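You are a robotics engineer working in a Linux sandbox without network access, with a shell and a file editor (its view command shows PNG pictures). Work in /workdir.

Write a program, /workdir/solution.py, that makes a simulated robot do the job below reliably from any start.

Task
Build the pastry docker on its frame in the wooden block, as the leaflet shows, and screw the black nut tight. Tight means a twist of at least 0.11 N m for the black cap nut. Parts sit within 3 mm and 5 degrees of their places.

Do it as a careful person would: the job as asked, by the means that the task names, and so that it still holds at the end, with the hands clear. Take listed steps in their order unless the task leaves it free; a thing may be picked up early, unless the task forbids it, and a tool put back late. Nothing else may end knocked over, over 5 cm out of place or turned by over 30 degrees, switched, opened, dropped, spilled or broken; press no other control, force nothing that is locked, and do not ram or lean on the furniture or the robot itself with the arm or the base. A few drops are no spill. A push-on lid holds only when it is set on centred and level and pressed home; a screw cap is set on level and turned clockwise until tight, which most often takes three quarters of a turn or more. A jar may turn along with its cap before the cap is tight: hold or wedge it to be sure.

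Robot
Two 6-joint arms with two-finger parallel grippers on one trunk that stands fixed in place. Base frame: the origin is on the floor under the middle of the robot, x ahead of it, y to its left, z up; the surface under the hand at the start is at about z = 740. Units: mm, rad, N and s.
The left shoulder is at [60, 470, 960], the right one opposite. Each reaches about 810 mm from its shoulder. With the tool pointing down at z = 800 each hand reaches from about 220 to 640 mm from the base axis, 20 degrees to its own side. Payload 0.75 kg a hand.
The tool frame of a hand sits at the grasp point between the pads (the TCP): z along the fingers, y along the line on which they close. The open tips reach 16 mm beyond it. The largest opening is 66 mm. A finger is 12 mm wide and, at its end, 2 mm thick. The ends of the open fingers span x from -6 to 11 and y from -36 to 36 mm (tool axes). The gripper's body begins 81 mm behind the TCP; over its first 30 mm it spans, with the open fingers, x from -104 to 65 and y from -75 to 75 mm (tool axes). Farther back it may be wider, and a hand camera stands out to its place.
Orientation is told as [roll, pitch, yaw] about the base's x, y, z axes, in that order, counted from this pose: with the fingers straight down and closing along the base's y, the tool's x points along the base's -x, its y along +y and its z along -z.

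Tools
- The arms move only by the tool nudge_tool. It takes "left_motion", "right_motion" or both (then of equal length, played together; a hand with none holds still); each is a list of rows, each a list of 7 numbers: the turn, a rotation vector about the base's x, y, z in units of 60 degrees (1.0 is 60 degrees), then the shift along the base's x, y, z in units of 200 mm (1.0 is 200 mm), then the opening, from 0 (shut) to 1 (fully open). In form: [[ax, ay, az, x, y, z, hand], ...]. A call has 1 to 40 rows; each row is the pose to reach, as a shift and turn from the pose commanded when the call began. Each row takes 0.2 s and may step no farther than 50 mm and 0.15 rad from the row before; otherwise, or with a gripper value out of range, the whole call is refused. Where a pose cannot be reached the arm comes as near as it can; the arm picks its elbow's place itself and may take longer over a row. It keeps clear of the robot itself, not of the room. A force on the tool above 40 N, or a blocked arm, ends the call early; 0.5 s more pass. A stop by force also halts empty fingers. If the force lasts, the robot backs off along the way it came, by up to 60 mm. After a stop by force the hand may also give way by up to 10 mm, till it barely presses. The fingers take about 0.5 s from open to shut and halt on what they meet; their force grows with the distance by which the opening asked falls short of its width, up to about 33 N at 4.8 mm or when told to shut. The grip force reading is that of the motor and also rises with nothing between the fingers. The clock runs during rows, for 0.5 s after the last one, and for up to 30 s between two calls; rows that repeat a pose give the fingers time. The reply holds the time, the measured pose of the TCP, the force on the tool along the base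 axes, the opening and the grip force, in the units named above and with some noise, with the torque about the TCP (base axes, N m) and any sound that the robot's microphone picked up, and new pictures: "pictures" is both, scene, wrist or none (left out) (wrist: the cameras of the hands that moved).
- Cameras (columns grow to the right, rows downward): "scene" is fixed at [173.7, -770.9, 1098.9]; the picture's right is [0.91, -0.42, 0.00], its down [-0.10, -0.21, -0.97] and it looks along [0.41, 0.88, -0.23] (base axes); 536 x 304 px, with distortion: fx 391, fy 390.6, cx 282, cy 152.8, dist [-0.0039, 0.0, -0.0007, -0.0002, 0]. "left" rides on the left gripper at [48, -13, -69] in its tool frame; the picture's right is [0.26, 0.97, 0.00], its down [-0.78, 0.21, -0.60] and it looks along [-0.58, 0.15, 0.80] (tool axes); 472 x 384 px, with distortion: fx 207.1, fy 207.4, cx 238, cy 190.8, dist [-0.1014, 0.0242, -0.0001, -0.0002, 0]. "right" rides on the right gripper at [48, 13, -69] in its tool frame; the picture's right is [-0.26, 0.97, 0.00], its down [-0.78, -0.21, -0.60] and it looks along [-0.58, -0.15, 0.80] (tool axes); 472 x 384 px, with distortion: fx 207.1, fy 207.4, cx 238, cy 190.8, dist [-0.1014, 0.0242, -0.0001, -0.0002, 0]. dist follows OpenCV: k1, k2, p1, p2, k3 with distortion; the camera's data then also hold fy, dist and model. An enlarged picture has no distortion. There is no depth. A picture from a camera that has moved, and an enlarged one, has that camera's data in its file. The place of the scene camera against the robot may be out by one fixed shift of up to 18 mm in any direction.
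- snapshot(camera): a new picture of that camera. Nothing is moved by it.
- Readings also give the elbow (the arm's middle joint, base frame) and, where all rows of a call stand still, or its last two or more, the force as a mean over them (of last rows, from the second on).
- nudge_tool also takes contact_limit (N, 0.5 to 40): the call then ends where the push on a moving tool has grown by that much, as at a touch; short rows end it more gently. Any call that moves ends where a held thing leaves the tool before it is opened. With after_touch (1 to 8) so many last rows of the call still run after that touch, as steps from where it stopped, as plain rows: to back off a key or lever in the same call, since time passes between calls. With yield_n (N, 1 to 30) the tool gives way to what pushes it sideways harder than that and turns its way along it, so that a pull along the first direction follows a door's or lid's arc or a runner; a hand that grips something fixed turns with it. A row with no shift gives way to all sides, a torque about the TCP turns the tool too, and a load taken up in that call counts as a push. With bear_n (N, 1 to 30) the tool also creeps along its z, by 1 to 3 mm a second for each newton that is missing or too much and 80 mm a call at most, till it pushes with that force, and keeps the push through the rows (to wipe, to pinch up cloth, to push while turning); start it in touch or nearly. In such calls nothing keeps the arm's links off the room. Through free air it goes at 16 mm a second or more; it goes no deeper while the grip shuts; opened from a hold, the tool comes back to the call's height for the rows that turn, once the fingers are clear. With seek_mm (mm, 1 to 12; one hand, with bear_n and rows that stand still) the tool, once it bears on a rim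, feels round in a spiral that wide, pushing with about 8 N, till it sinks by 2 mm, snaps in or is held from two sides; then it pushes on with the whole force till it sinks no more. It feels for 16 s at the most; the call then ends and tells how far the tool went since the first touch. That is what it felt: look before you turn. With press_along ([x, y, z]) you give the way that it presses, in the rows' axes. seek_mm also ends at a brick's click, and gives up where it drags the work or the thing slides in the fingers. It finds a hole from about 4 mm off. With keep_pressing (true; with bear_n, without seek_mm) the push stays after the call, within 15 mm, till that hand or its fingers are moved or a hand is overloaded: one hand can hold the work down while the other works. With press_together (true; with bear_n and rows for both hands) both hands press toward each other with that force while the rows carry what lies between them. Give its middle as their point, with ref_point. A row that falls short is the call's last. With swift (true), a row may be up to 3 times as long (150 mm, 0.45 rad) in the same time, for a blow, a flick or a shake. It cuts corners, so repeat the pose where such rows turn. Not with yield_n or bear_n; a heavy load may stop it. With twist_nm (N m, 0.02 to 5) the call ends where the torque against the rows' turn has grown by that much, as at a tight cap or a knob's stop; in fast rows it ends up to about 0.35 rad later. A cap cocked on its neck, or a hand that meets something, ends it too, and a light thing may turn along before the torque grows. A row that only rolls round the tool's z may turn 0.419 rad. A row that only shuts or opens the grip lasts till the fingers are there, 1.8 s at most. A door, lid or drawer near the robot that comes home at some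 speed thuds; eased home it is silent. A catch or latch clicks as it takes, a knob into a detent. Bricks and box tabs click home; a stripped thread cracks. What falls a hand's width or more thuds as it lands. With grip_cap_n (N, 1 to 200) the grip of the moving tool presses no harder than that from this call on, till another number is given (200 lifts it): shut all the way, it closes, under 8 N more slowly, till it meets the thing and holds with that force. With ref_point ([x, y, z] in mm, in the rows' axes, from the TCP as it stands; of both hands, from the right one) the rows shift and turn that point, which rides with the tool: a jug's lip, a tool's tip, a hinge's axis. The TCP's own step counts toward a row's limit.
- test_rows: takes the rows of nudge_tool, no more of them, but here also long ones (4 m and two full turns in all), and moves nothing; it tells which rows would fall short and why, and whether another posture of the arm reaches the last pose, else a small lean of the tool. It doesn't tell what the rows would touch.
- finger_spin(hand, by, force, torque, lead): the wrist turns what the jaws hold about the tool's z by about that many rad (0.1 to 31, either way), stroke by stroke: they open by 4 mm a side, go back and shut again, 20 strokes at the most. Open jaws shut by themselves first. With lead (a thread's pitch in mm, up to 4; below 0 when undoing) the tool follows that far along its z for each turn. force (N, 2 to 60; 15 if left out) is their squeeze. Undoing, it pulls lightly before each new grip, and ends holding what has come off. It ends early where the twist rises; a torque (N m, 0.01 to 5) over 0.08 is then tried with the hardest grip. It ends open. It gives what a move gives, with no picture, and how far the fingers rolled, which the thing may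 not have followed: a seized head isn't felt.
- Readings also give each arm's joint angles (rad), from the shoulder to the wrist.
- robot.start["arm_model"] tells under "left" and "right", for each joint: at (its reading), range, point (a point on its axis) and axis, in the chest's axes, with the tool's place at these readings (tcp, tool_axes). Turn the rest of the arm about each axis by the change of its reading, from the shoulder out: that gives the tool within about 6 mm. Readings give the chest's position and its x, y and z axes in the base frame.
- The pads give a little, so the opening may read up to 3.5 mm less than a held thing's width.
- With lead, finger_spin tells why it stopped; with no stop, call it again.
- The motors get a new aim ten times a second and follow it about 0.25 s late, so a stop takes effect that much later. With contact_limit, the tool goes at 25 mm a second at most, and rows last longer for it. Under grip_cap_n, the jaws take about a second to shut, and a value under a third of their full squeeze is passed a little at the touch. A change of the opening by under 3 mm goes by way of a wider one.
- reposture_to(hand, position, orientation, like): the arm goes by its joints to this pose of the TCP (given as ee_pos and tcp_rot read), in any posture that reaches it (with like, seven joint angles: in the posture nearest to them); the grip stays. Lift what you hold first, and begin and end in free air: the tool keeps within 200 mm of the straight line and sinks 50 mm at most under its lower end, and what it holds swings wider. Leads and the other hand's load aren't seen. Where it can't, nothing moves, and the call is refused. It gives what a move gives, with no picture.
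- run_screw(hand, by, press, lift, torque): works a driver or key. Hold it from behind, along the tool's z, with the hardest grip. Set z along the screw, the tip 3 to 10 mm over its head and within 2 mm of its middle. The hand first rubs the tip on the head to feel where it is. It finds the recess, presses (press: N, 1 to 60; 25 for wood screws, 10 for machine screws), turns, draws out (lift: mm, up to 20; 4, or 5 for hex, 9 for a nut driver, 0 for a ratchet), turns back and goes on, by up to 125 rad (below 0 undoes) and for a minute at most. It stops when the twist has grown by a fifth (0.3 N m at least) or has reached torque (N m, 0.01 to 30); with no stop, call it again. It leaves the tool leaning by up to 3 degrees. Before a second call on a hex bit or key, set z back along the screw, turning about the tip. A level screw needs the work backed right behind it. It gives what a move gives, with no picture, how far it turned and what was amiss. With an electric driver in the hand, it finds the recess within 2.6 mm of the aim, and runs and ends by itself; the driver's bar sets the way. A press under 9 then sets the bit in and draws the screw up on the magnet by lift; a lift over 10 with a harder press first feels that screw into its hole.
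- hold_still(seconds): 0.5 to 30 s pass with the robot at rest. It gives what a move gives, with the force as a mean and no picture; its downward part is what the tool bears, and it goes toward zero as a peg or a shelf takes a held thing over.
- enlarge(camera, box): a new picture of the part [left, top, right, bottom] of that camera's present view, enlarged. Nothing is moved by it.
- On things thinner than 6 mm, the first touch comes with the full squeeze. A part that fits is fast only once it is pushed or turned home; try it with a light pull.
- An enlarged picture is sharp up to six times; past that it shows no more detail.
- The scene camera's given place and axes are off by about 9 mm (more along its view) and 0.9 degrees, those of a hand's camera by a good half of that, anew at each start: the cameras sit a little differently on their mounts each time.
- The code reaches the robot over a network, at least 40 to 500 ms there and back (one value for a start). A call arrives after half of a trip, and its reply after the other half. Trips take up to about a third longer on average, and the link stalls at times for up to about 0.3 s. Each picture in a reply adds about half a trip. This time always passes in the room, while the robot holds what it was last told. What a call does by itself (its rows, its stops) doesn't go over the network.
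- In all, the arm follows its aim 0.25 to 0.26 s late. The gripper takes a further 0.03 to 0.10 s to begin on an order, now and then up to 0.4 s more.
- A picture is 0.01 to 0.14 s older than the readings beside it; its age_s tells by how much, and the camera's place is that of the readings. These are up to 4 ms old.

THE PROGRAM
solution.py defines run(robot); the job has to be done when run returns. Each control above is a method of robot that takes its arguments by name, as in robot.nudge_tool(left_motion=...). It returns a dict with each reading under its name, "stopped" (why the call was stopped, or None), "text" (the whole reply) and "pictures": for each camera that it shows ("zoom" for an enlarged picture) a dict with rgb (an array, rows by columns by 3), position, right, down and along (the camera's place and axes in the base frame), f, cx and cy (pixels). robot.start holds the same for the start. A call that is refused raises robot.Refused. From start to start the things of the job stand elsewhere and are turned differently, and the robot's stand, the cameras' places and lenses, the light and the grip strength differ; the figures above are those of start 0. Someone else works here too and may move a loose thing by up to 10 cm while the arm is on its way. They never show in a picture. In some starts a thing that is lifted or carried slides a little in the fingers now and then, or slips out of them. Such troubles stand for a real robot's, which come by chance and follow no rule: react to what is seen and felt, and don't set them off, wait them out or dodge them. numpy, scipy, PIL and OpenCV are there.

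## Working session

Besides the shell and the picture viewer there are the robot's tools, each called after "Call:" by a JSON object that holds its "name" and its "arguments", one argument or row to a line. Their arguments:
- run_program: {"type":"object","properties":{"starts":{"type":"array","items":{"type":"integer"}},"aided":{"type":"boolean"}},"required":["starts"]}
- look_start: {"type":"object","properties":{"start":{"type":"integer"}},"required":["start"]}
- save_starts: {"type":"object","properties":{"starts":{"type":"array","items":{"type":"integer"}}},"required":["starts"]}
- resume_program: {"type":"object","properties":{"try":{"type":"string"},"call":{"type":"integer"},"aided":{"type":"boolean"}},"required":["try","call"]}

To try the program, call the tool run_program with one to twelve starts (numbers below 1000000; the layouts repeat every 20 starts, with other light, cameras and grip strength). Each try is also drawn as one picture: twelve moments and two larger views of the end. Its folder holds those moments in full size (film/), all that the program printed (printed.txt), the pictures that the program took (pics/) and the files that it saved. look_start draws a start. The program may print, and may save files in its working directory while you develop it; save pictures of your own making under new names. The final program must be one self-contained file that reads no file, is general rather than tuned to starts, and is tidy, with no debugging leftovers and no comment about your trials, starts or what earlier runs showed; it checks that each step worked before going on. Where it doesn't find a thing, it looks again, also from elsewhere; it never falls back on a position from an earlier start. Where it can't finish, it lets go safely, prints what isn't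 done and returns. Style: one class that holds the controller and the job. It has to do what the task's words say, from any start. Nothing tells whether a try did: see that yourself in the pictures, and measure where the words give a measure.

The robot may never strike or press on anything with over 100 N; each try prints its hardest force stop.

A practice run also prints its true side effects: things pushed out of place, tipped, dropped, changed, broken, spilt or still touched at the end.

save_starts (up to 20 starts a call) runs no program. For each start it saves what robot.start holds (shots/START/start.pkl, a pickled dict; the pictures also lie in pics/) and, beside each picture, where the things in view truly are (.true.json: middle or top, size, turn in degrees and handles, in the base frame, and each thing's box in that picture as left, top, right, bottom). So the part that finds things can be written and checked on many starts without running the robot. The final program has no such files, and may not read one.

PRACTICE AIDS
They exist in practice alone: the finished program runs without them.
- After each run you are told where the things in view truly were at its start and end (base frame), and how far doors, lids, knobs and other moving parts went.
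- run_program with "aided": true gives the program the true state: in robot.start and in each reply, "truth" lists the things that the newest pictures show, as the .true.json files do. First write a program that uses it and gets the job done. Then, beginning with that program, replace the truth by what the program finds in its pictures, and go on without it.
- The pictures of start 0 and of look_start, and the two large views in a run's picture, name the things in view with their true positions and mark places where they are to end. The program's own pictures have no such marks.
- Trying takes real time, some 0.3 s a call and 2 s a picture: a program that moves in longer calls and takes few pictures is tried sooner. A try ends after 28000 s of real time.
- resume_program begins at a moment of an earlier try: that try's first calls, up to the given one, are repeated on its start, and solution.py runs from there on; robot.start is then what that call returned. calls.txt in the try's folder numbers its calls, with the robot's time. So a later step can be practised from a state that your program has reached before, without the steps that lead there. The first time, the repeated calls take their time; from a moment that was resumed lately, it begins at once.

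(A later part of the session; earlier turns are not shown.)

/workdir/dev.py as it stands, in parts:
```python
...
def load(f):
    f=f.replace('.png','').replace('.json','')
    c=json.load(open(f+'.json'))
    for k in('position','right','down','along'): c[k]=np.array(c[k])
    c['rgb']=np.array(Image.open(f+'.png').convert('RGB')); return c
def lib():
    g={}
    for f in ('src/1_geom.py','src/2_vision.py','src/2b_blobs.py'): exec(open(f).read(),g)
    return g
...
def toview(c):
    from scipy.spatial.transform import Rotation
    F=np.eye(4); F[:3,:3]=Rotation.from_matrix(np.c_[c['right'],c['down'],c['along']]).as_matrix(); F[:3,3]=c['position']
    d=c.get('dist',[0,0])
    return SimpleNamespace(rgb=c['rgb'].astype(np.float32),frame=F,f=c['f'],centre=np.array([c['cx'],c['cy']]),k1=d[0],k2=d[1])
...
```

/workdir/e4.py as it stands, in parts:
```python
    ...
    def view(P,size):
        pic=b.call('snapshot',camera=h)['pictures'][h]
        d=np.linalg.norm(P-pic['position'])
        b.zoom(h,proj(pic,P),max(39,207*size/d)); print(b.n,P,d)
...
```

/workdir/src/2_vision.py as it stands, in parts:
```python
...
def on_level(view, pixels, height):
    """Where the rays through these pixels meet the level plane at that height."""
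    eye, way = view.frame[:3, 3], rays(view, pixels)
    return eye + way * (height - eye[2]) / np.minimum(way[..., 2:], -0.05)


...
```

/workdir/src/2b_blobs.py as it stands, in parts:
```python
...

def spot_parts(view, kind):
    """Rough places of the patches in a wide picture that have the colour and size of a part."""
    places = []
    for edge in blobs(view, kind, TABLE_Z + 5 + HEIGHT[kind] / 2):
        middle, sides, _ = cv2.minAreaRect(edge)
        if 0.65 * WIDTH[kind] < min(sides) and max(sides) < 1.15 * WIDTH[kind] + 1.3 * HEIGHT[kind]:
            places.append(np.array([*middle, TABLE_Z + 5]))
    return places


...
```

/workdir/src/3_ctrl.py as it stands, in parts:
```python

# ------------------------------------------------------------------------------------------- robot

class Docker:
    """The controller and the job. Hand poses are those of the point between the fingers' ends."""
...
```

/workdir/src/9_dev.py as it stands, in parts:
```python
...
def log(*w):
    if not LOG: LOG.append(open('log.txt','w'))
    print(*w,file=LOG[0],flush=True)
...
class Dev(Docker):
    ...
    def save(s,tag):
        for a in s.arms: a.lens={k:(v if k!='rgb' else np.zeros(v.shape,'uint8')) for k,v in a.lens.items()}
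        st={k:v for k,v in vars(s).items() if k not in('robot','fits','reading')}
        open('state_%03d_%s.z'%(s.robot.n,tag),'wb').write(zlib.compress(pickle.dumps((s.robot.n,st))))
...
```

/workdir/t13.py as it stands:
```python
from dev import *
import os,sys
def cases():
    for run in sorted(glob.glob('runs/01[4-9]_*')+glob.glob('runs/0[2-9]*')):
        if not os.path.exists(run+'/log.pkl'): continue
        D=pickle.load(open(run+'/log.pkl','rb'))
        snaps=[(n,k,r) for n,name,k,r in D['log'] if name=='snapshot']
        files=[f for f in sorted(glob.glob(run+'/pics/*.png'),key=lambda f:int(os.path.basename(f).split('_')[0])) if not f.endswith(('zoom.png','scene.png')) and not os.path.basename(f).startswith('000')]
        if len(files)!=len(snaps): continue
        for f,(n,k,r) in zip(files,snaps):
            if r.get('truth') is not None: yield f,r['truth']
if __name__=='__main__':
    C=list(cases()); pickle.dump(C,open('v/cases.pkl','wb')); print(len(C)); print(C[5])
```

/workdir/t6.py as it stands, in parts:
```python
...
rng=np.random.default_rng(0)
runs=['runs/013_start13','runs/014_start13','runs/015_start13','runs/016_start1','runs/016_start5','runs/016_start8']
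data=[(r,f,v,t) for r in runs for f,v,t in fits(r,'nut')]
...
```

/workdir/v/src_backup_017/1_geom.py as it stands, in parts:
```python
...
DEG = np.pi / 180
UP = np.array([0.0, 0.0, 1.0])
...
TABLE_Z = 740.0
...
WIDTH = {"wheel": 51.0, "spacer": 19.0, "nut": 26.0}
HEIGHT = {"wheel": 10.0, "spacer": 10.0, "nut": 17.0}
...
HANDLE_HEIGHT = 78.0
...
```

```bash
cd /workdir && awk '/LEVEL 2/{exit} {print}' runs/020_start21/log.txt | grep -v "calibration\|TRUE" | cut -c1-200 | sed -n 14,110p; ls runs/020_start21/pics | grep -v json | tr '\n' ' ' | cut -c1-1500
```

```text
[29 49s] seen wheel [505.84 215.01 740.53] axis [0.47 0.51] score 0.71
[31 54s] seen wheel [506.87 217.03 740.85] axis [0.37 0.12] score 0.61
[33 58s] seen wheel [507.42 215.69 747.15] axis [0.18 0.12] score 0.66
[35 62s] seen wheel [507.1  215.42 746.98] axis [0.17 0.01] score 0.65
[37 67s] scan [('wheel', [506.0, 212.0]), ('spacer', [622.0, 209.0]), ('nut', [510.0, 305.0])]
[39 71s] scan [('spacer', [626.0, 213.0])]
[41 75s] scan []
[44 86s] scan [('spacer', [659.0, -199.0])]
[46 89s] seen collar [ 560.61 -181.94  743.96] axis [-0.    0.01] score 0.13
[48 93s] scan []
[50 96s] seen collar [ 547.5  -184.13  774.06] axis [0. 0.] score 0.13
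[53 104s] scan [('spacer', [621.0, 213.0])]
[55 110s] scan []
[57 113s] seen collar [536.71  72.21 783.23] axis [ 0.03 -0.  ] score 0.74
[58 113s] seen tip [537.72  71.58 862.09] axis [-0.18 -0.27] score 0.77
[60 118s] scan [('spacer', [625.0, 209.0]), ('nut', [510.0, 304.0])]
[63 126s] scan [('wheel', [541.0, -187.0]), ('spacer', [661.0, -197.0]), ('spacer', [522.0, -276.0])]
[64 126s] seen wheel [ 537.68 -188.35  750.07] axis [ 0.05 -0.07] score 0.72
[67 133s] seen wheel [ 537.37 -188.57  750.18] axis [-0.03 -0.08] score 0.75
[68 136s] settle [-0.36  0.82  0.58] [ 0.19  0.13 -0.01]
[71 139s] seen wheel [ 537.63 -188.1   773.78] axis [ 0.06 -0.09] score 0.65
[71 139s] held [ 3.95 -0.32  1.47] axis [-0.4  -0.   -0.92] width 49.6
[73 148s] set down [1.74 3.87 2.08]
[78 162s] scan []
[81 171s] scan [('wheel', [631.0, -286.0])]
[82 171s] seen wheel [ 627.47 -286.14  750.25] axis [-0.01  0.02] score 0.73
[85 178s] seen wheel [ 627.11 -286.55  750.28] axis [-0.03  0.  ] score 0.68
[86 181s] settle [-0.07 -0.76  0.26] [-0.01  0.05  0.29]
[89 183s] seen wheel [ 626.39 -287.52  771.97] axis [ 0.28 -0.2 ] score 0.65
[89 183s] held [ 4.05 -0.32  1.55] axis [-0.4  -0.   -0.92] width 49.9
[91 192s] set down [ 5.47  9.34 12.92]
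[96 206s] scan []
[98 210s] scan [('wheel', [507.0, 212.0]), ('spacer', [622.0, 210.0]), ('spacer', [537.0, 109.0]), ('nut', [510.0, 305.0])]
[100 214s] scan [('spacer', [623.0, 209.0]), ('nut', [509.0, 304.0])]
[102 218s] scan [('spacer', [632.0, 210.0])]
[104 221s] scan [('spacer', [631.0, 205.0]), ('nut', [513.0, 301.0])]
[106 225s] scan [('nut', [510.0, 303.0])]
[108 229s] scan [('spacer', [617.0, 212.0])]
[110 235s] scan [('spacer', [625.0, 212.0])]
[112 239s] scan [('spacer', [620.0, 212.0])]
[115 246s] scan [('spacer', [659.0, -195.0]), ('spacer', [521.0, -274.0])]
[117 250s] scan [('wheel', [372.0, 11.0]), ('spacer', [664.0, -196.0])]
[120 260s] scan []
[123 269s] scan [('spacer', [667.0, -191.0])]
[125 273s] scan []
[127 277s] scan [('spacer', [654.0, -193.0])]
[129 283s] scan [('spacer', [660.0, -198.0])]
[131 287s] scan [('spacer', [656.0, -196.0])]
[134 294s] scan [('spacer', [622.0, 210.0]), ('nut', [510.0, 304.0])]
[136 298s] scan []
[138 302s] scan [('wheel', [515.0, 210.0]), ('spacer', [631.0, 207.0])]
[140 306s] scan [('wheel', [507.0, 210.0]), ('spacer', [624.0, 210.0]), ('nut', [510.0, 304.0])]
[141 306s] seen wheel [506.92 215.95 746.94] axis [-0.03 -0.02] score 0.67
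[144 313s] seen wheel [506.23 215.76 746.49] axis [-0.01  0.06] score 0.61
[145 315s] settle [-0.31 -1.06  0.22] [-0.11  0.09 -0.24]
[148 318s] seen wheel [505.69 216.53 768.76] axis [-1.17 -1.99] score 0.65
[148 318s] held [2.99 0.01 1.31] axis [-0.4  -0.04 -0.91] width 49.7
[150 324s] seen tip [536.71  71.59 862.87] axis [-0.17 -0.08] score 0.81
[151 324s] seen wheel [536.94  72.84 901.08] axis [ 0.2  -0.06] score 0.49
[151 324s] held [ 3.08 -0.07  1.23] axis [-0.4  -0.03 -0.91] width 49.7
[153 329s] from tip [0.49 0.32 3.27]
[154 331s] from tip [ 0.35  0.38 -6.71]
[156 332s] seen wheel [536.31  72.72 849.31] axis [-0.1  -0.03] score 0.61
[156 332s] held [ 3.07 -0.03  1.24] axis [-0.4  -0.04 -0.92] width 49.7
[156 332s] from tip [ -0.13   0.33 -13.7 ]
[156 332s] from tip [ -0.13   0.33 -13.7 ]
[157 336s] from tip [ -0.52  -0.3  -80.44]
[160 339s] seen wheel [537.21  72.7  783.12] axis [-0.3   0.14] score 0.58
[160 339s] === LEVEL 1
[162 344s] scan [('spacer', [625.0, 211.0])]
[164 348s] scan [('spacer', [621.0, 211.0])]
[165 348s] seen spacer [620.03 211.88 745.97] axis [ 0.48 -0.35] score 0.67
[168 355s] seen spacer [619.55 211.81 746.46] axis [ 0.3  -0.28] score 0.67
[169 357s] settle [-1.54  0.54 -1.6 ] [ 0.2   0.44 -0.26]
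[170 358s] settle [-0.71  0.51 -1.29] [-0.09 -0.01  0.19]
[171 359s] settle [-0.11  0.01  0.79] [-0.09 -0.   -0.15]
[174 362s] seen spacer [617.82 213.54 766.09] axis [ 0.85 -0.8 ] score 0.72
[174 362s] held [ 4.03 -0.08  1.97] axis [-0.41 -0.   -0.91] width 17.6
[176 367s] seen tip [536.91  72.32 863.45] axis [-0.25  0.04] score 0.81
[177 367s] seen spacer [537.17  71.14 902.88] axis [0.17 0.57] score 0.72
[177 367s] held [ 3.96 -0.1   2.09] axis [-0.41  0.01 -0.91] width 17.6
[179 372s] from tip [0.04 0.53 3.72]
[180 373s] from tip [-0.43 -0.02 -5.97]
[182 375s] seen spacer [536.24  72.6  850.96] axis [-0.65 -0.09] score 0.7
[182 375s] held [ 3.93 -0.03  2.17] axis [-0.41 -0.   -0.91] width 17.6
[182 375s] from tip [ -0.06  -0.37 -12.71]
[182 375s] from tip [ -0.06  -0.37 -12.71]
[183 378s] from tip [ -0.67  -1.06 -69.59]
[186 381s] seen spacer [536.41  73.2  793.36] axis [-0.78  0.43] score 0.6
000_left.png 000_right.png 000_scene.png 005_zoom.png 007_right.png 008_zoom.png 010_zoom.png 013_zoom.png 016_zoom.png 018_zoom.png 021_zoom.png 023_right.png 027_zoom.png 030_left.png 031_zoom.png 033_zoom.png 036_zoom.png 038_zoom.png 041_zoom.png 043_zoom.png 046_left.png 048_left.png 051_left.png 056_right.png 058_zoom.png 061_right.png 063_zoom.png 067_left.png 070_left.png 072_zoom.png 073_zoom.png 076_left.png 080_right.png 081_zoom.png 085_zoom.png 089_zoom.png 098_left.png 102_right.png 103_zoom.png 107_zoom.png 111_zoom.png 120_left.png 122_left.png 125_left.png 127_left.png 129_left.png 132_left.png 134_left.png 136_left.png 139_left.png 142_right.png 144_right.png 148_left.png 152_right.png 154_right.png 156_right.png 158_right.png 161_right.png 164_left.png 166_left.png 168_left.png 171_left.png 172_zoom.png 175_zoom.png 179_zoom.png 182_zoom.png 183_zoom.png 188_zoom.png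 193_zoom.png 195_left.png 197_left.png 198_zoom.png 202_zoom.png 208_zoom.png 210_zoom.png 211_zoom.png 217_zoom.png 221_zoom.png 223_left.png 225_left.png 227_left.png 230_left.png 232_left.png 234_left.png 236_left.png 240_right.png 242_right.png 245_left.png 249_right.png 251_right.png 253_right.png 255_right.png 257_right.png 261_left.png 263_left.png 265_left.png 267_left.png 269_left.png 271_left.png 274_left.png 277_right.png 279_right.png 282_left.png 286_right.png 288_right.png 290_right.png 292_right.png 294_right.png 
```

```bash
cd /workdir && python - <<'E'
from dev import *
L=lib()
ims=[];ms=[]
for n in ('21/pics/046_left','21/pics/048_left','21/pics/098_left','21/pics/076_left','21/pics/120_left','21/pics/127_left'):
    v=toview(load('runs/020_start'+n+'.png'))
    red,green,blue=np.moveaxis(cv2.GaussianBlur(v.rgb,(0,0),.6),-1,0)
    warm=(blue<.78*red)&(green>.6*red)&(red>40); usual=np.median(red[warm]); bl=blue/(red+1); th=min(.8,np.percentile(bl[warm],90)+.12)
    print(n,usual,np.percentile(bl[warm],[5,50,90]),th,[(np.round(cv2.minAreaRect(e)[0]),np.round(cv2.minAreaRect(e)[1])) for e in L['blobs'](v,'wheel',750)])
    mask=(bl>th)&(blue>.4*usual)
    im=np.uint8(v.rgb).copy(); ims.append(im[:260].copy()); im[mask]=(0,255,0); im[~warm&~mask]=(0,0,255); ms.append(im[:260])
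Image.fromarray(np.concatenate([np.concatenate(x,1) for x in (ims[:3],ms[:3],ims[3:],ms[3:])])).save('v/a.png')
E
```

```text
21/pics/046_left 160.10623 [0.32 0.45 0.74] 0.8 [(array([629., 295.]), array([22., 26.])), (array([518., 205.]), array([42., 38.]))]
21/pics/048_left 169.6059 [0.35 0.52 0.75] 0.8 [(array([2343.,  370.]), array([334.,  71.])), (array([ 544., -224.]), array([35., 36.]))]
21/pics/098_left 179.80878 [0.36 0.46 0.74] 0.8 [(array([ 1638., -1328.]), array([1086., 2049.]))]
21/pics/076_left 163.69688 [0.29 0.45 0.74] 0.8 [(array([625., 311.]), array([28., 14.])), (array([ 580., -292.]), array([66., 24.])), (array([521., 208.]), array([32., 35.])), (array([502., 224.]), array([3., 9.]))]
21/pics/120_left 188.82477 [0.36 0.47 0.74] 0.8 [(array([ 1655., -1325.]), array([1120., 2063.]))]
21/pics/127_left 167.00629 [0.36 0.46 0.75] 0.8 [(array([4586.,  330.]), array([ 0., 96.])), (array([ 2136., -1821.]), array([1529., 3446.])), (array([378., -13.]), array([32., 30.])), (array([ 125., -529.]), array([383.,  20.])), (array([506., 207.]), array([39., 23.]))]
```

View /workdir/v/a.png

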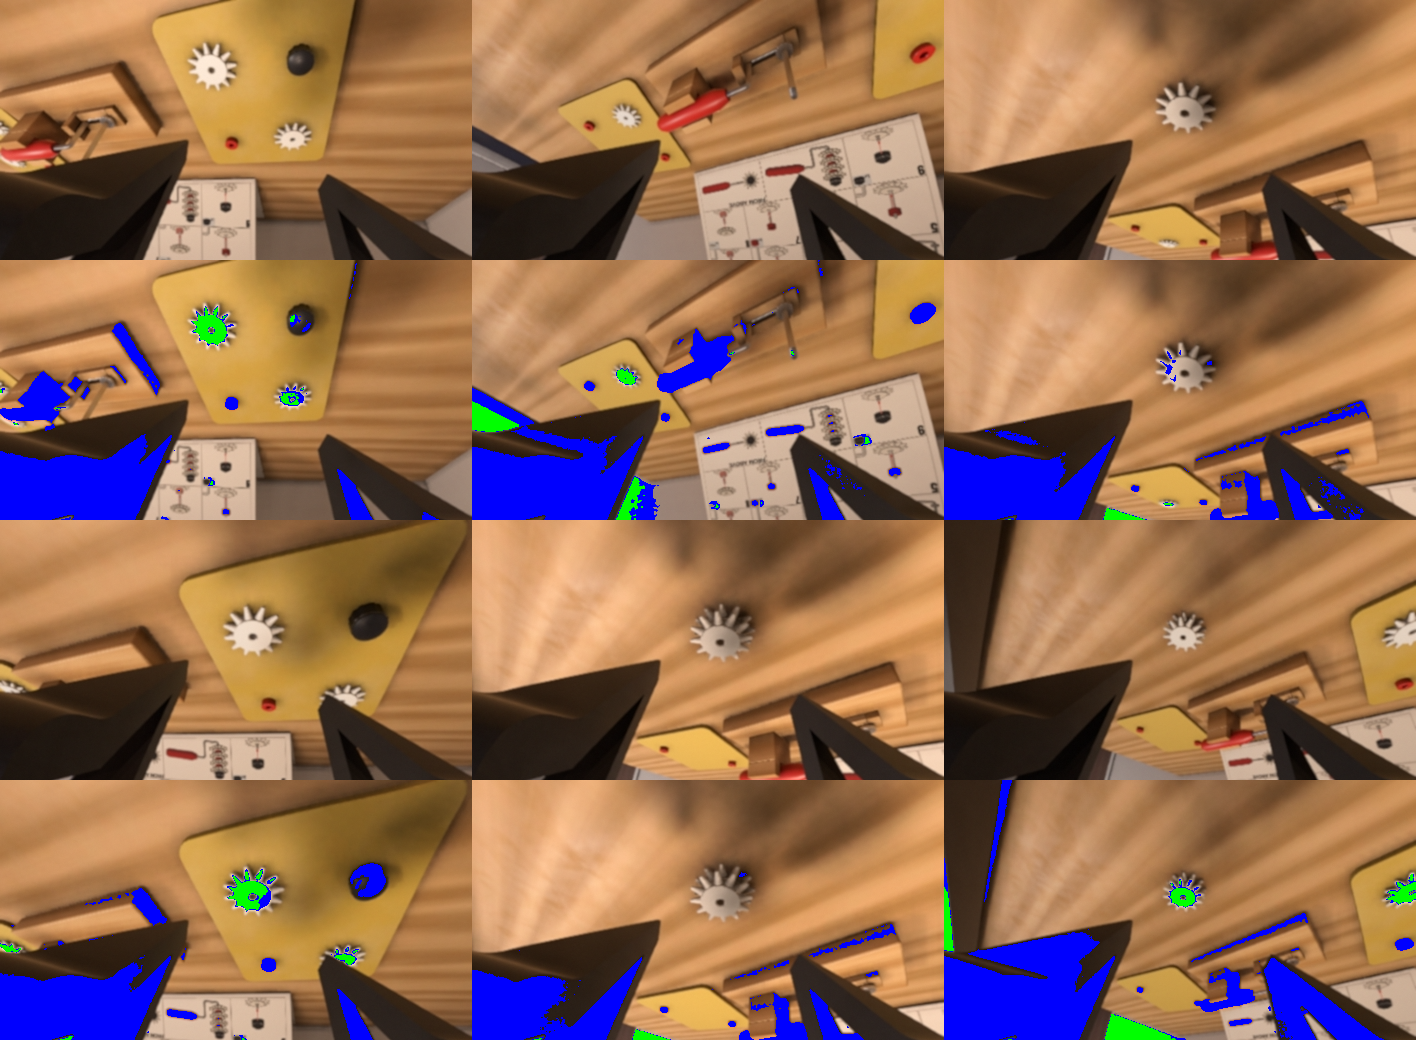

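```bash
cd /workdir && python t13.py | head -1 && cp src/2b_blobs.py v/old_blobs.py && python - <<'E'
s=open('src/2b_blobs.py').read()
tail=s[s.index("\n\n# ------------------------------------------------------------------------------------------- robot"):]
open('src/2b_blobs.py','w').write('''

def patches(view, kind, height, narrowest, longest):
    """Patches that stand out from their surroundings in a kind's colour, laid on the level plane at that height.

    Gives the middle, length and direction of each. Many thresholds are tried, as cameras have colour casts."""
    rgb = cv2.GaussianBlur(view.rgb, (0, 0), 0.6)
    red, green, blue = np.log(np.moveaxis(rgb / np.percentile(rgb[..., 0], 75), -1, 0) + 0.04)
    if kind == "wheel":
        cue, levels, contrast = blue - red + np.minimum(blue + 0.9, 0), np.arange(-0.52, 0, 0.07), 0.07
    elif kind == "nut":
        cue, levels, contrast = 0.6 * blue - green - 0.5 * red, np.arange(0.3, 1.3, 0.15), 0.25
    else:
        cue, levels, contrast = red - green, np.arange(0.45, 0.95, 0.12), 0.1
    found = []
    for level in levels:
        for contour in cv2.findContours(np.uint8(cue > level), cv2.RETR_LIST, cv2.CHAIN_APPROX_NONE)[0]:
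            if not 20 < -cv2.contourArea(contour, True) < 20000:
                continue
            middle, sides, angle = cv2.minAreaRect(np.float32(on_level(view, contour[:, 0], height)[:, :2]))
            if min(sides) < narrowest or max(sides) > longest:
                continue
            patch = cv2.drawContours(np.zeros(cue.shape, np.uint8), [contour], 0, 1, -1)
            around = cv2.dilate(patch, np.ones((11, 11))) > cv2.dilate(patch, np.ones((5, 5)))
            margin = min(np.median(cue[patch > 0]) - level, level - np.percentile(cue[around], 60))
            if margin > contrast:
                angle = (angle + 90 * (sides[1] > sides[0])) * DEG
                found.append((margin, np.array([*middle, height]), max(sides), np.array([np.cos(angle), np.sin(angle), 0])))
    return [entry[1:] for entry in sorted(found, key=lambda entry: -entry[0])]


def spot_parts(view, kind):
    """Rough places of what a wide picture shows in the colour and size of a part, or of two wheels that touch."""
    width, places = WIDTH[kind], []
    single = 1.15 * width + 1.3 * HEIGHT[kind]
    for middle, length, way in patches(view, kind, TABLE_Z + 5 + HEIGHT[kind] / 2, 0.6 * width,
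                                       2.2 * width if kind == "wheel" else single):
        for side in (0,) if length < single else (1, -1):
            place = middle + side * way * (length - width) / 2 - UP * HEIGHT[kind] / 2
            if all(np.linalg.norm(place - other) > 0.6 * width for other in places):
                places.append(place)
    return places


def spot_handle(view):
    """Middle and direction of the frame's red handle, or None."""
    for middle, length, way in patches(view, "handle", TABLE_Z + HANDLE_HEIGHT, 14, 125):
        if length > 75:
            return middle, way
    return None
'''+tail)
E
cat > t14.py <<'E'
from dev import *
import sys,time
L=lib()
OLD=dict(L); exec(open('v/old_blobs.py').read(),OLD)
C=pickle.load(open('v/cases.pkl','rb'))
V=[(f,toview(load(f)),t) for f,t in C if '016_start5' not in f and '016_start8' not in f and '019_' not in f]
def bench(kind,spot,gain=(1,1,1),step=1):
    hit=miss=false=0; M=[];F=[]; t0=time.time()
    for f,v,T in V[::step]:
        v=SimpleNamespace(**{**vars(v),'rgb':np.float32(np.clip(v.rgb*gain,0,255))})
        found=[p for p in spot(v,kind) if p[0]>250 and min(np.hypot(p[0]-60,abs(p[1])-470),999)<690]
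        ts=[np.array(t['centre']) for t in T if kind in t['name']]; eye=v.frame[:3,3]
        off=lambda c,p:np.linalg.norm(np.cross(c-eye,L['unit'](p-eye)))/np.linalg.norm(c-eye)
        for p in found:
            if not any(off(c,p)<.16 for c in ts+[np.array([536,65,z]) for z in (790,820,850)]): false+=1; F.append((f,L['project'](v,p)))
        for c in ts:
            if c[2]>765: continue
            u=L['project'](v,c); loc=L['carry'](L['inverse'](v.frame),c)
            if loc[2]<0 or np.linalg.norm(loc)>380 or not(90<u[0]<400 and 50<u[1]<115 or 195<u[0]<275 and 50<u[1]<200): continue
            if any(off(c,p)<.16 for p in found): hit+=1
            else: miss+=1; M.append((f,u))
    print(kind,gain,'hit',hit,'miss',miss,'false',false,'ms',round(1000*(time.time()-t0)/len(V[::step]))); return M,F
def sheet(items,out='v/a.png',n=36):
    ims=[]
    for f,u in items[:n]:
        im=Image.open(f).convert('RGB').crop((int(u[0]-60),int(u[1]-60),int(u[0]+60),int(u[1]+60))).resize((200,200)); a=np.array(im); cv2.putText(a,f[5:].replace('/pics','').replace('start','')[:-4],(2,12),0,.42,(0,255,0)); ims.append(a)
    while len(ims)%6: ims.append(np.zeros((200,200,3),'uint8'))
    Image.fromarray(np.concatenate([np.concatenate(ims[i:i+6],1) for i in range(0,len(ims),6)])).save(out)
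if __name__=='__main__':
    A=[]; print(len(V))
    for k in ('nut','spacer','wheel'):
        bench(k,OLD['spot_parts']); M,F=bench(k,L['spot_parts']); A+=(M[:6]+[M[0] if M else F[0]]*6)[:6]+(F[::max(1,len(F)//6)]*6)[:6]
        for g_ in ((1.08,1,.86),(.88,1,1.12),(.65,.65,.65)): bench(k,L['spot_parts'],g_,3)
    sheet(A)
E
python t14.py
```

```text
893
583
nut (1, 1, 1) hit 97 miss 0 false 9 ms 19
nut (1, 1, 1) hit 97 miss 0 false 9 ms 17
nut (1.08, 1, 0.86) hit 34 miss 0 false 0 ms 18
nut (0.88, 1, 1.12) hit 34 miss 0 false 21 ms 17
nut (0.65, 0.65, 0.65) hit 34 miss 0 false 3 ms 17
spacer (1, 1, 1) hit 340 miss 1 false 6 ms 15
spacer (1, 1, 1) hit 340 miss 1 false 6 ms 14
spacer (1.08, 1, 0.86) hit 119 miss 2 false 10 ms 18
spacer (0.88, 1, 1.12) hit 119 miss 2 false 0 ms 14
spacer (0.65, 0.65, 0.65) hit 120 miss 1 false 1 ms 15
wheel (1, 1, 1) hit 369 miss 30 false 1 ms 18
wheel (1, 1, 1) hit 369 miss 30 false 1 ms 19
wheel (1.08, 1, 0.86) hit 37 miss 93 false 0 ms 17
wheel (0.88, 1, 1.12) hit 125 miss 5 false 2 ms 21
wheel (0.65, 0.65, 0.65) hit 116 miss 14 false 0 ms 20Traceback (most recent call last):
  File "<stdin>", line 2, in <module>
ValueError: substring not found
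```

View /workdir/v/a.png

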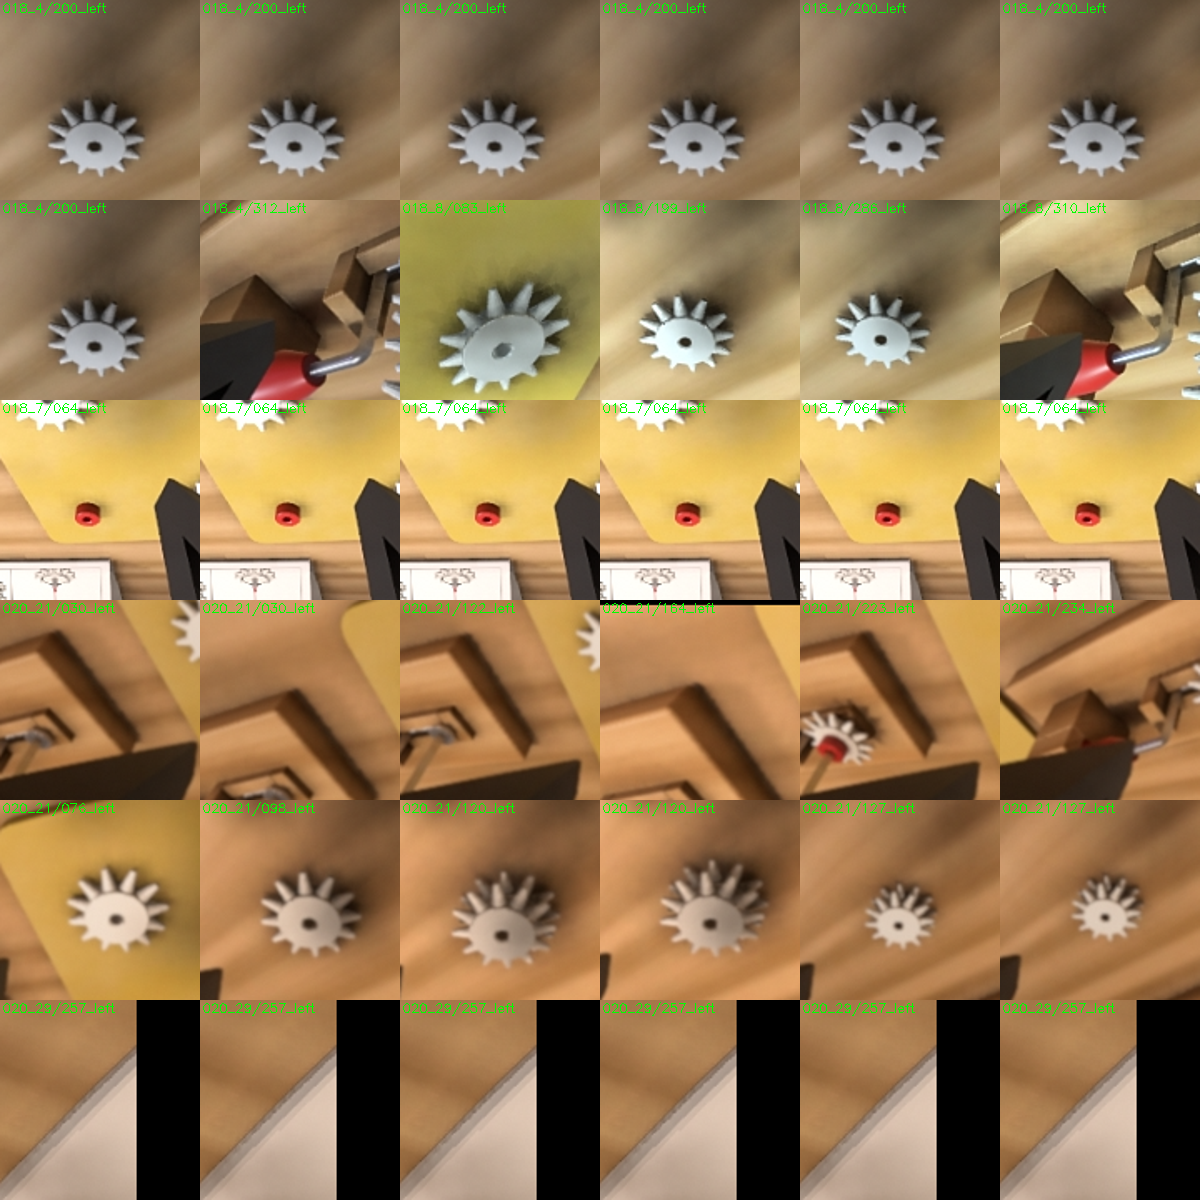

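```bash
cd /workdir && cat > src/2b_blobs.py <<'E'


def patches(view, kind, height, narrowest, longest):
    """Patches that stand out from their surroundings in a kind's colour, laid on the level plane at that height.

    Gives the middle, length and direction of each. Many thresholds are tried, as cameras have colour casts."""
    rgb = cv2.GaussianBlur(view.rgb, (0, 0), 0.6)
    red, green, blue = np.log(np.moveaxis(rgb / np.percentile(rgb[..., 0], 75), -1, 0) + 0.04)
    if kind == "wheel":
        cue, levels, contrast = blue - red + np.minimum(blue + 0.9, 0), np.arange(-0.52, 0, 0.07), 0.07
    elif kind == "nut":
        cue, levels, contrast = 0.6 * blue - green - 0.5 * red, np.arange(0.3, 1.3, 0.15), 0.25
    else:
        cue, levels, contrast = red - green, np.arange(0.45, 0.95, 0.12), 0.1
    found = []
    for level in levels:
        for contour in cv2.findContours(np.uint8(cue > level), cv2.RETR_LIST, cv2.CHAIN_APPROX_NONE)[0]:
            if not 20 < -cv2.contourArea(contour, True) < 20000:
                continue
            middle, sides, angle = cv2.minAreaRect(np.float32(on_level(view, contour[:, 0], height)[:, :2]))
            if min(sides) < narrowest or max(sides) > longest:
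                continue
            patch = cv2.drawContours(np.zeros(cue.shape, np.uint8), [contour], 0, 1, -1)
            around = cv2.dilate(patch, np.ones((11, 11))) > cv2.dilate(patch, np.ones((5, 5)))
            margin = min(np.median(cue[patch > 0]) - level, level - np.percentile(cue[around], 60))
            if margin > contrast:
                angle = (angle + 90 * (sides[1] > sides[0])) * DEG
                found.append((margin, np.array([*middle, height]), max(sides), np.array([np.cos(angle), np.sin(angle), 0])))
    return [entry[1:] for entry in sorted(found, key=lambda entry: -entry[0])]


def spot_parts(view, kind):
    """Rough places of what a wide picture shows in the colour and size of a part, or of two wheels that touch."""
    width, places = WIDTH[kind], []
    single = 1.15 * width + 1.3 * HEIGHT[kind]
    for middle, length, way in patches(view, kind, TABLE_Z + 5 + HEIGHT[kind] / 2, 0.6 * width,
                                       2.2 * width if kind == "wheel" else single):
        for side in (0,) if length < single else (1, -1):
            place = middle + side * way * (length - width) / 2 - UP * HEIGHT[kind] / 2
            if all(np.linalg.norm(place - other) > 0.6 * width for other in places):
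                places.append(place)
    return places


def spot_handle(view):
    """Middle and direction of the frame's red handle, or None."""
    for middle, length, way in patches(view, "handle", TABLE_Z + HANDLE_HEIGHT, 14, 125):
        if length > 75:
            return middle, way
    return None
E
python t14.py
```

```text
583
nut (1, 1, 1) hit 97 miss 0 false 9 ms 19
nut (1, 1, 1) hit 97 miss 0 false 35 ms 36
nut (1.08, 1, 0.86) hit 34 miss 0 false 10 ms 28
nut (0.88, 1, 1.12) hit 34 miss 0 false 12 ms 34
nut (0.65, 0.65, 0.65) hit 34 miss 0 false 10 ms 38
spacer (1, 1, 1) hit 340 miss 1 false 6 ms 15
spacer (1, 1, 1) hit 341 miss 0 false 0 ms 23Traceback (most recent call last):
  File "/workdir/t14.py", line 32, in <module>
    bench(k,OLD['spot_parts']); M,F=bench(k,L['spot_parts']); A+=(M[:6]+[M[0] if M else F[0]]*6)[:6]+(F[::max(1,len(F)//6)]*6)[:6]
                                                                                        ~^^^
IndexError: list index out of range
```

View /workdir/v/a.png

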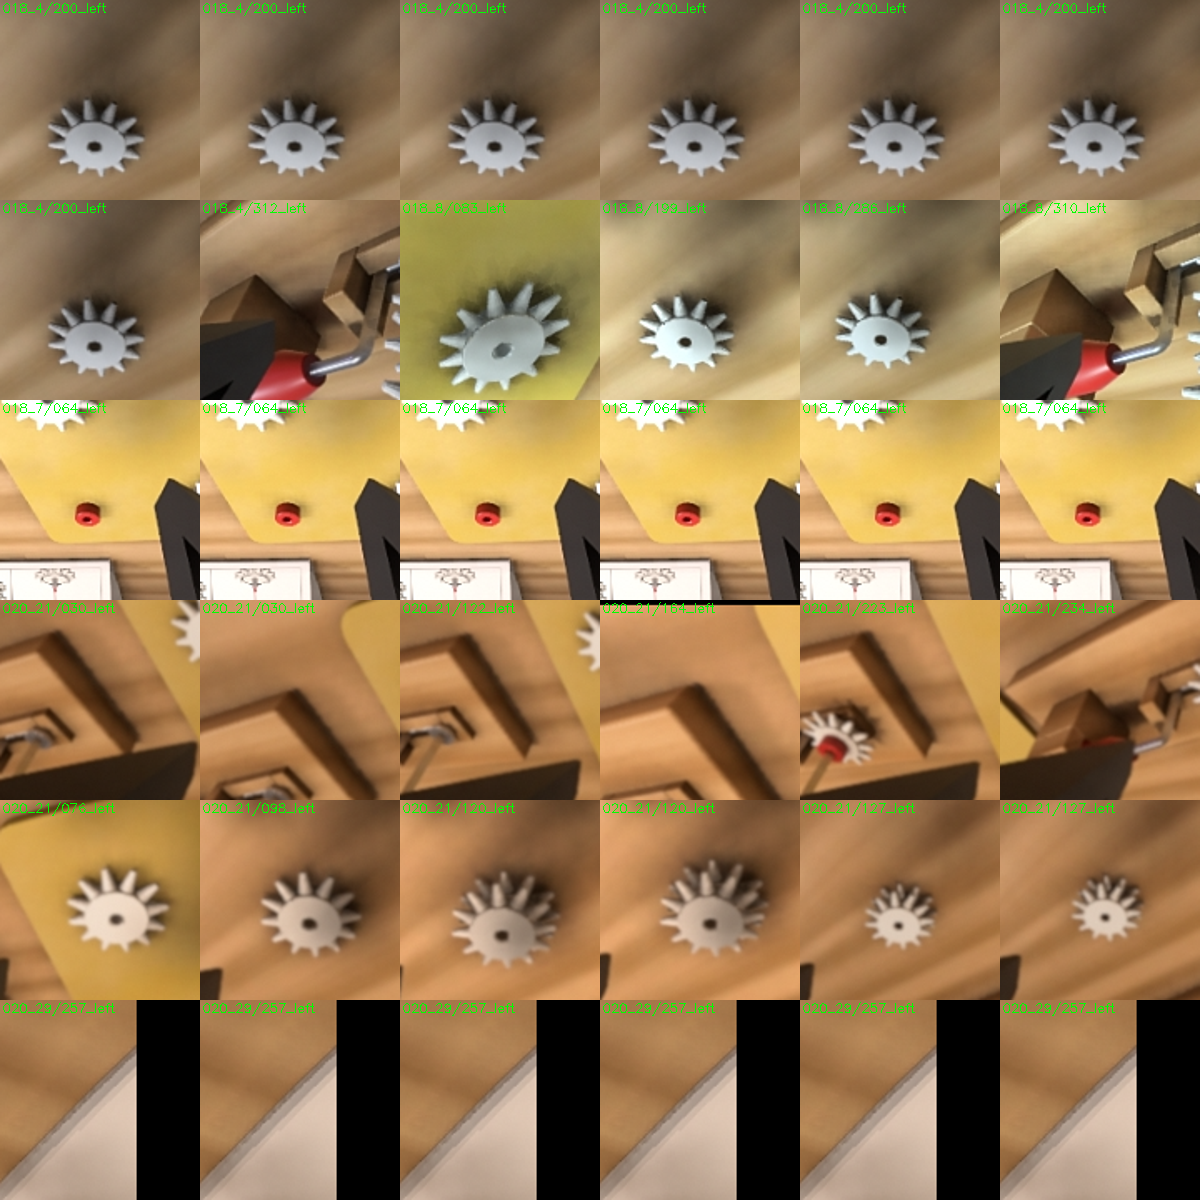

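```bash
cd /workdir && sed -i 's/A+=(M\[:6\].*$/A+=M[:6]+F[::max(1,len(F)\/\/9)][:9]/; s/bench(k,OLD\[.spot_parts.\]); //' t14.py && python t14.py
```

```text
583
nut (1, 1, 1) hit 97 miss 0 false 35 ms 31
nut (1.08, 1, 0.86) hit 34 miss 0 false 10 ms 38
nut (0.88, 1, 1.12) hit 34 miss 0 false 12 ms 39
nut (0.65, 0.65, 0.65) hit 34 miss 0 false 10 ms 42
spacer (1, 1, 1) hit 341 miss 0 false 0 ms 22
spacer (1.08, 1, 0.86) hit 121 miss 0 false 0 ms 21
spacer (0.88, 1, 1.12) hit 121 miss 0 false 0 ms 21
spacer (0.65, 0.65, 0.65) hit 121 miss 0 false 0 ms 24
wheel (1, 1, 1) hit 399 miss 0 false 43 ms 49
wheel (1.08, 1, 0.86) hit 124 miss 6 false 4 ms 33
wheel (0.88, 1, 1.12) hit 130 miss 0 false 44 ms 48
wheel (0.65, 0.65, 0.65) hit 130 miss 0 false 8 ms 37
```

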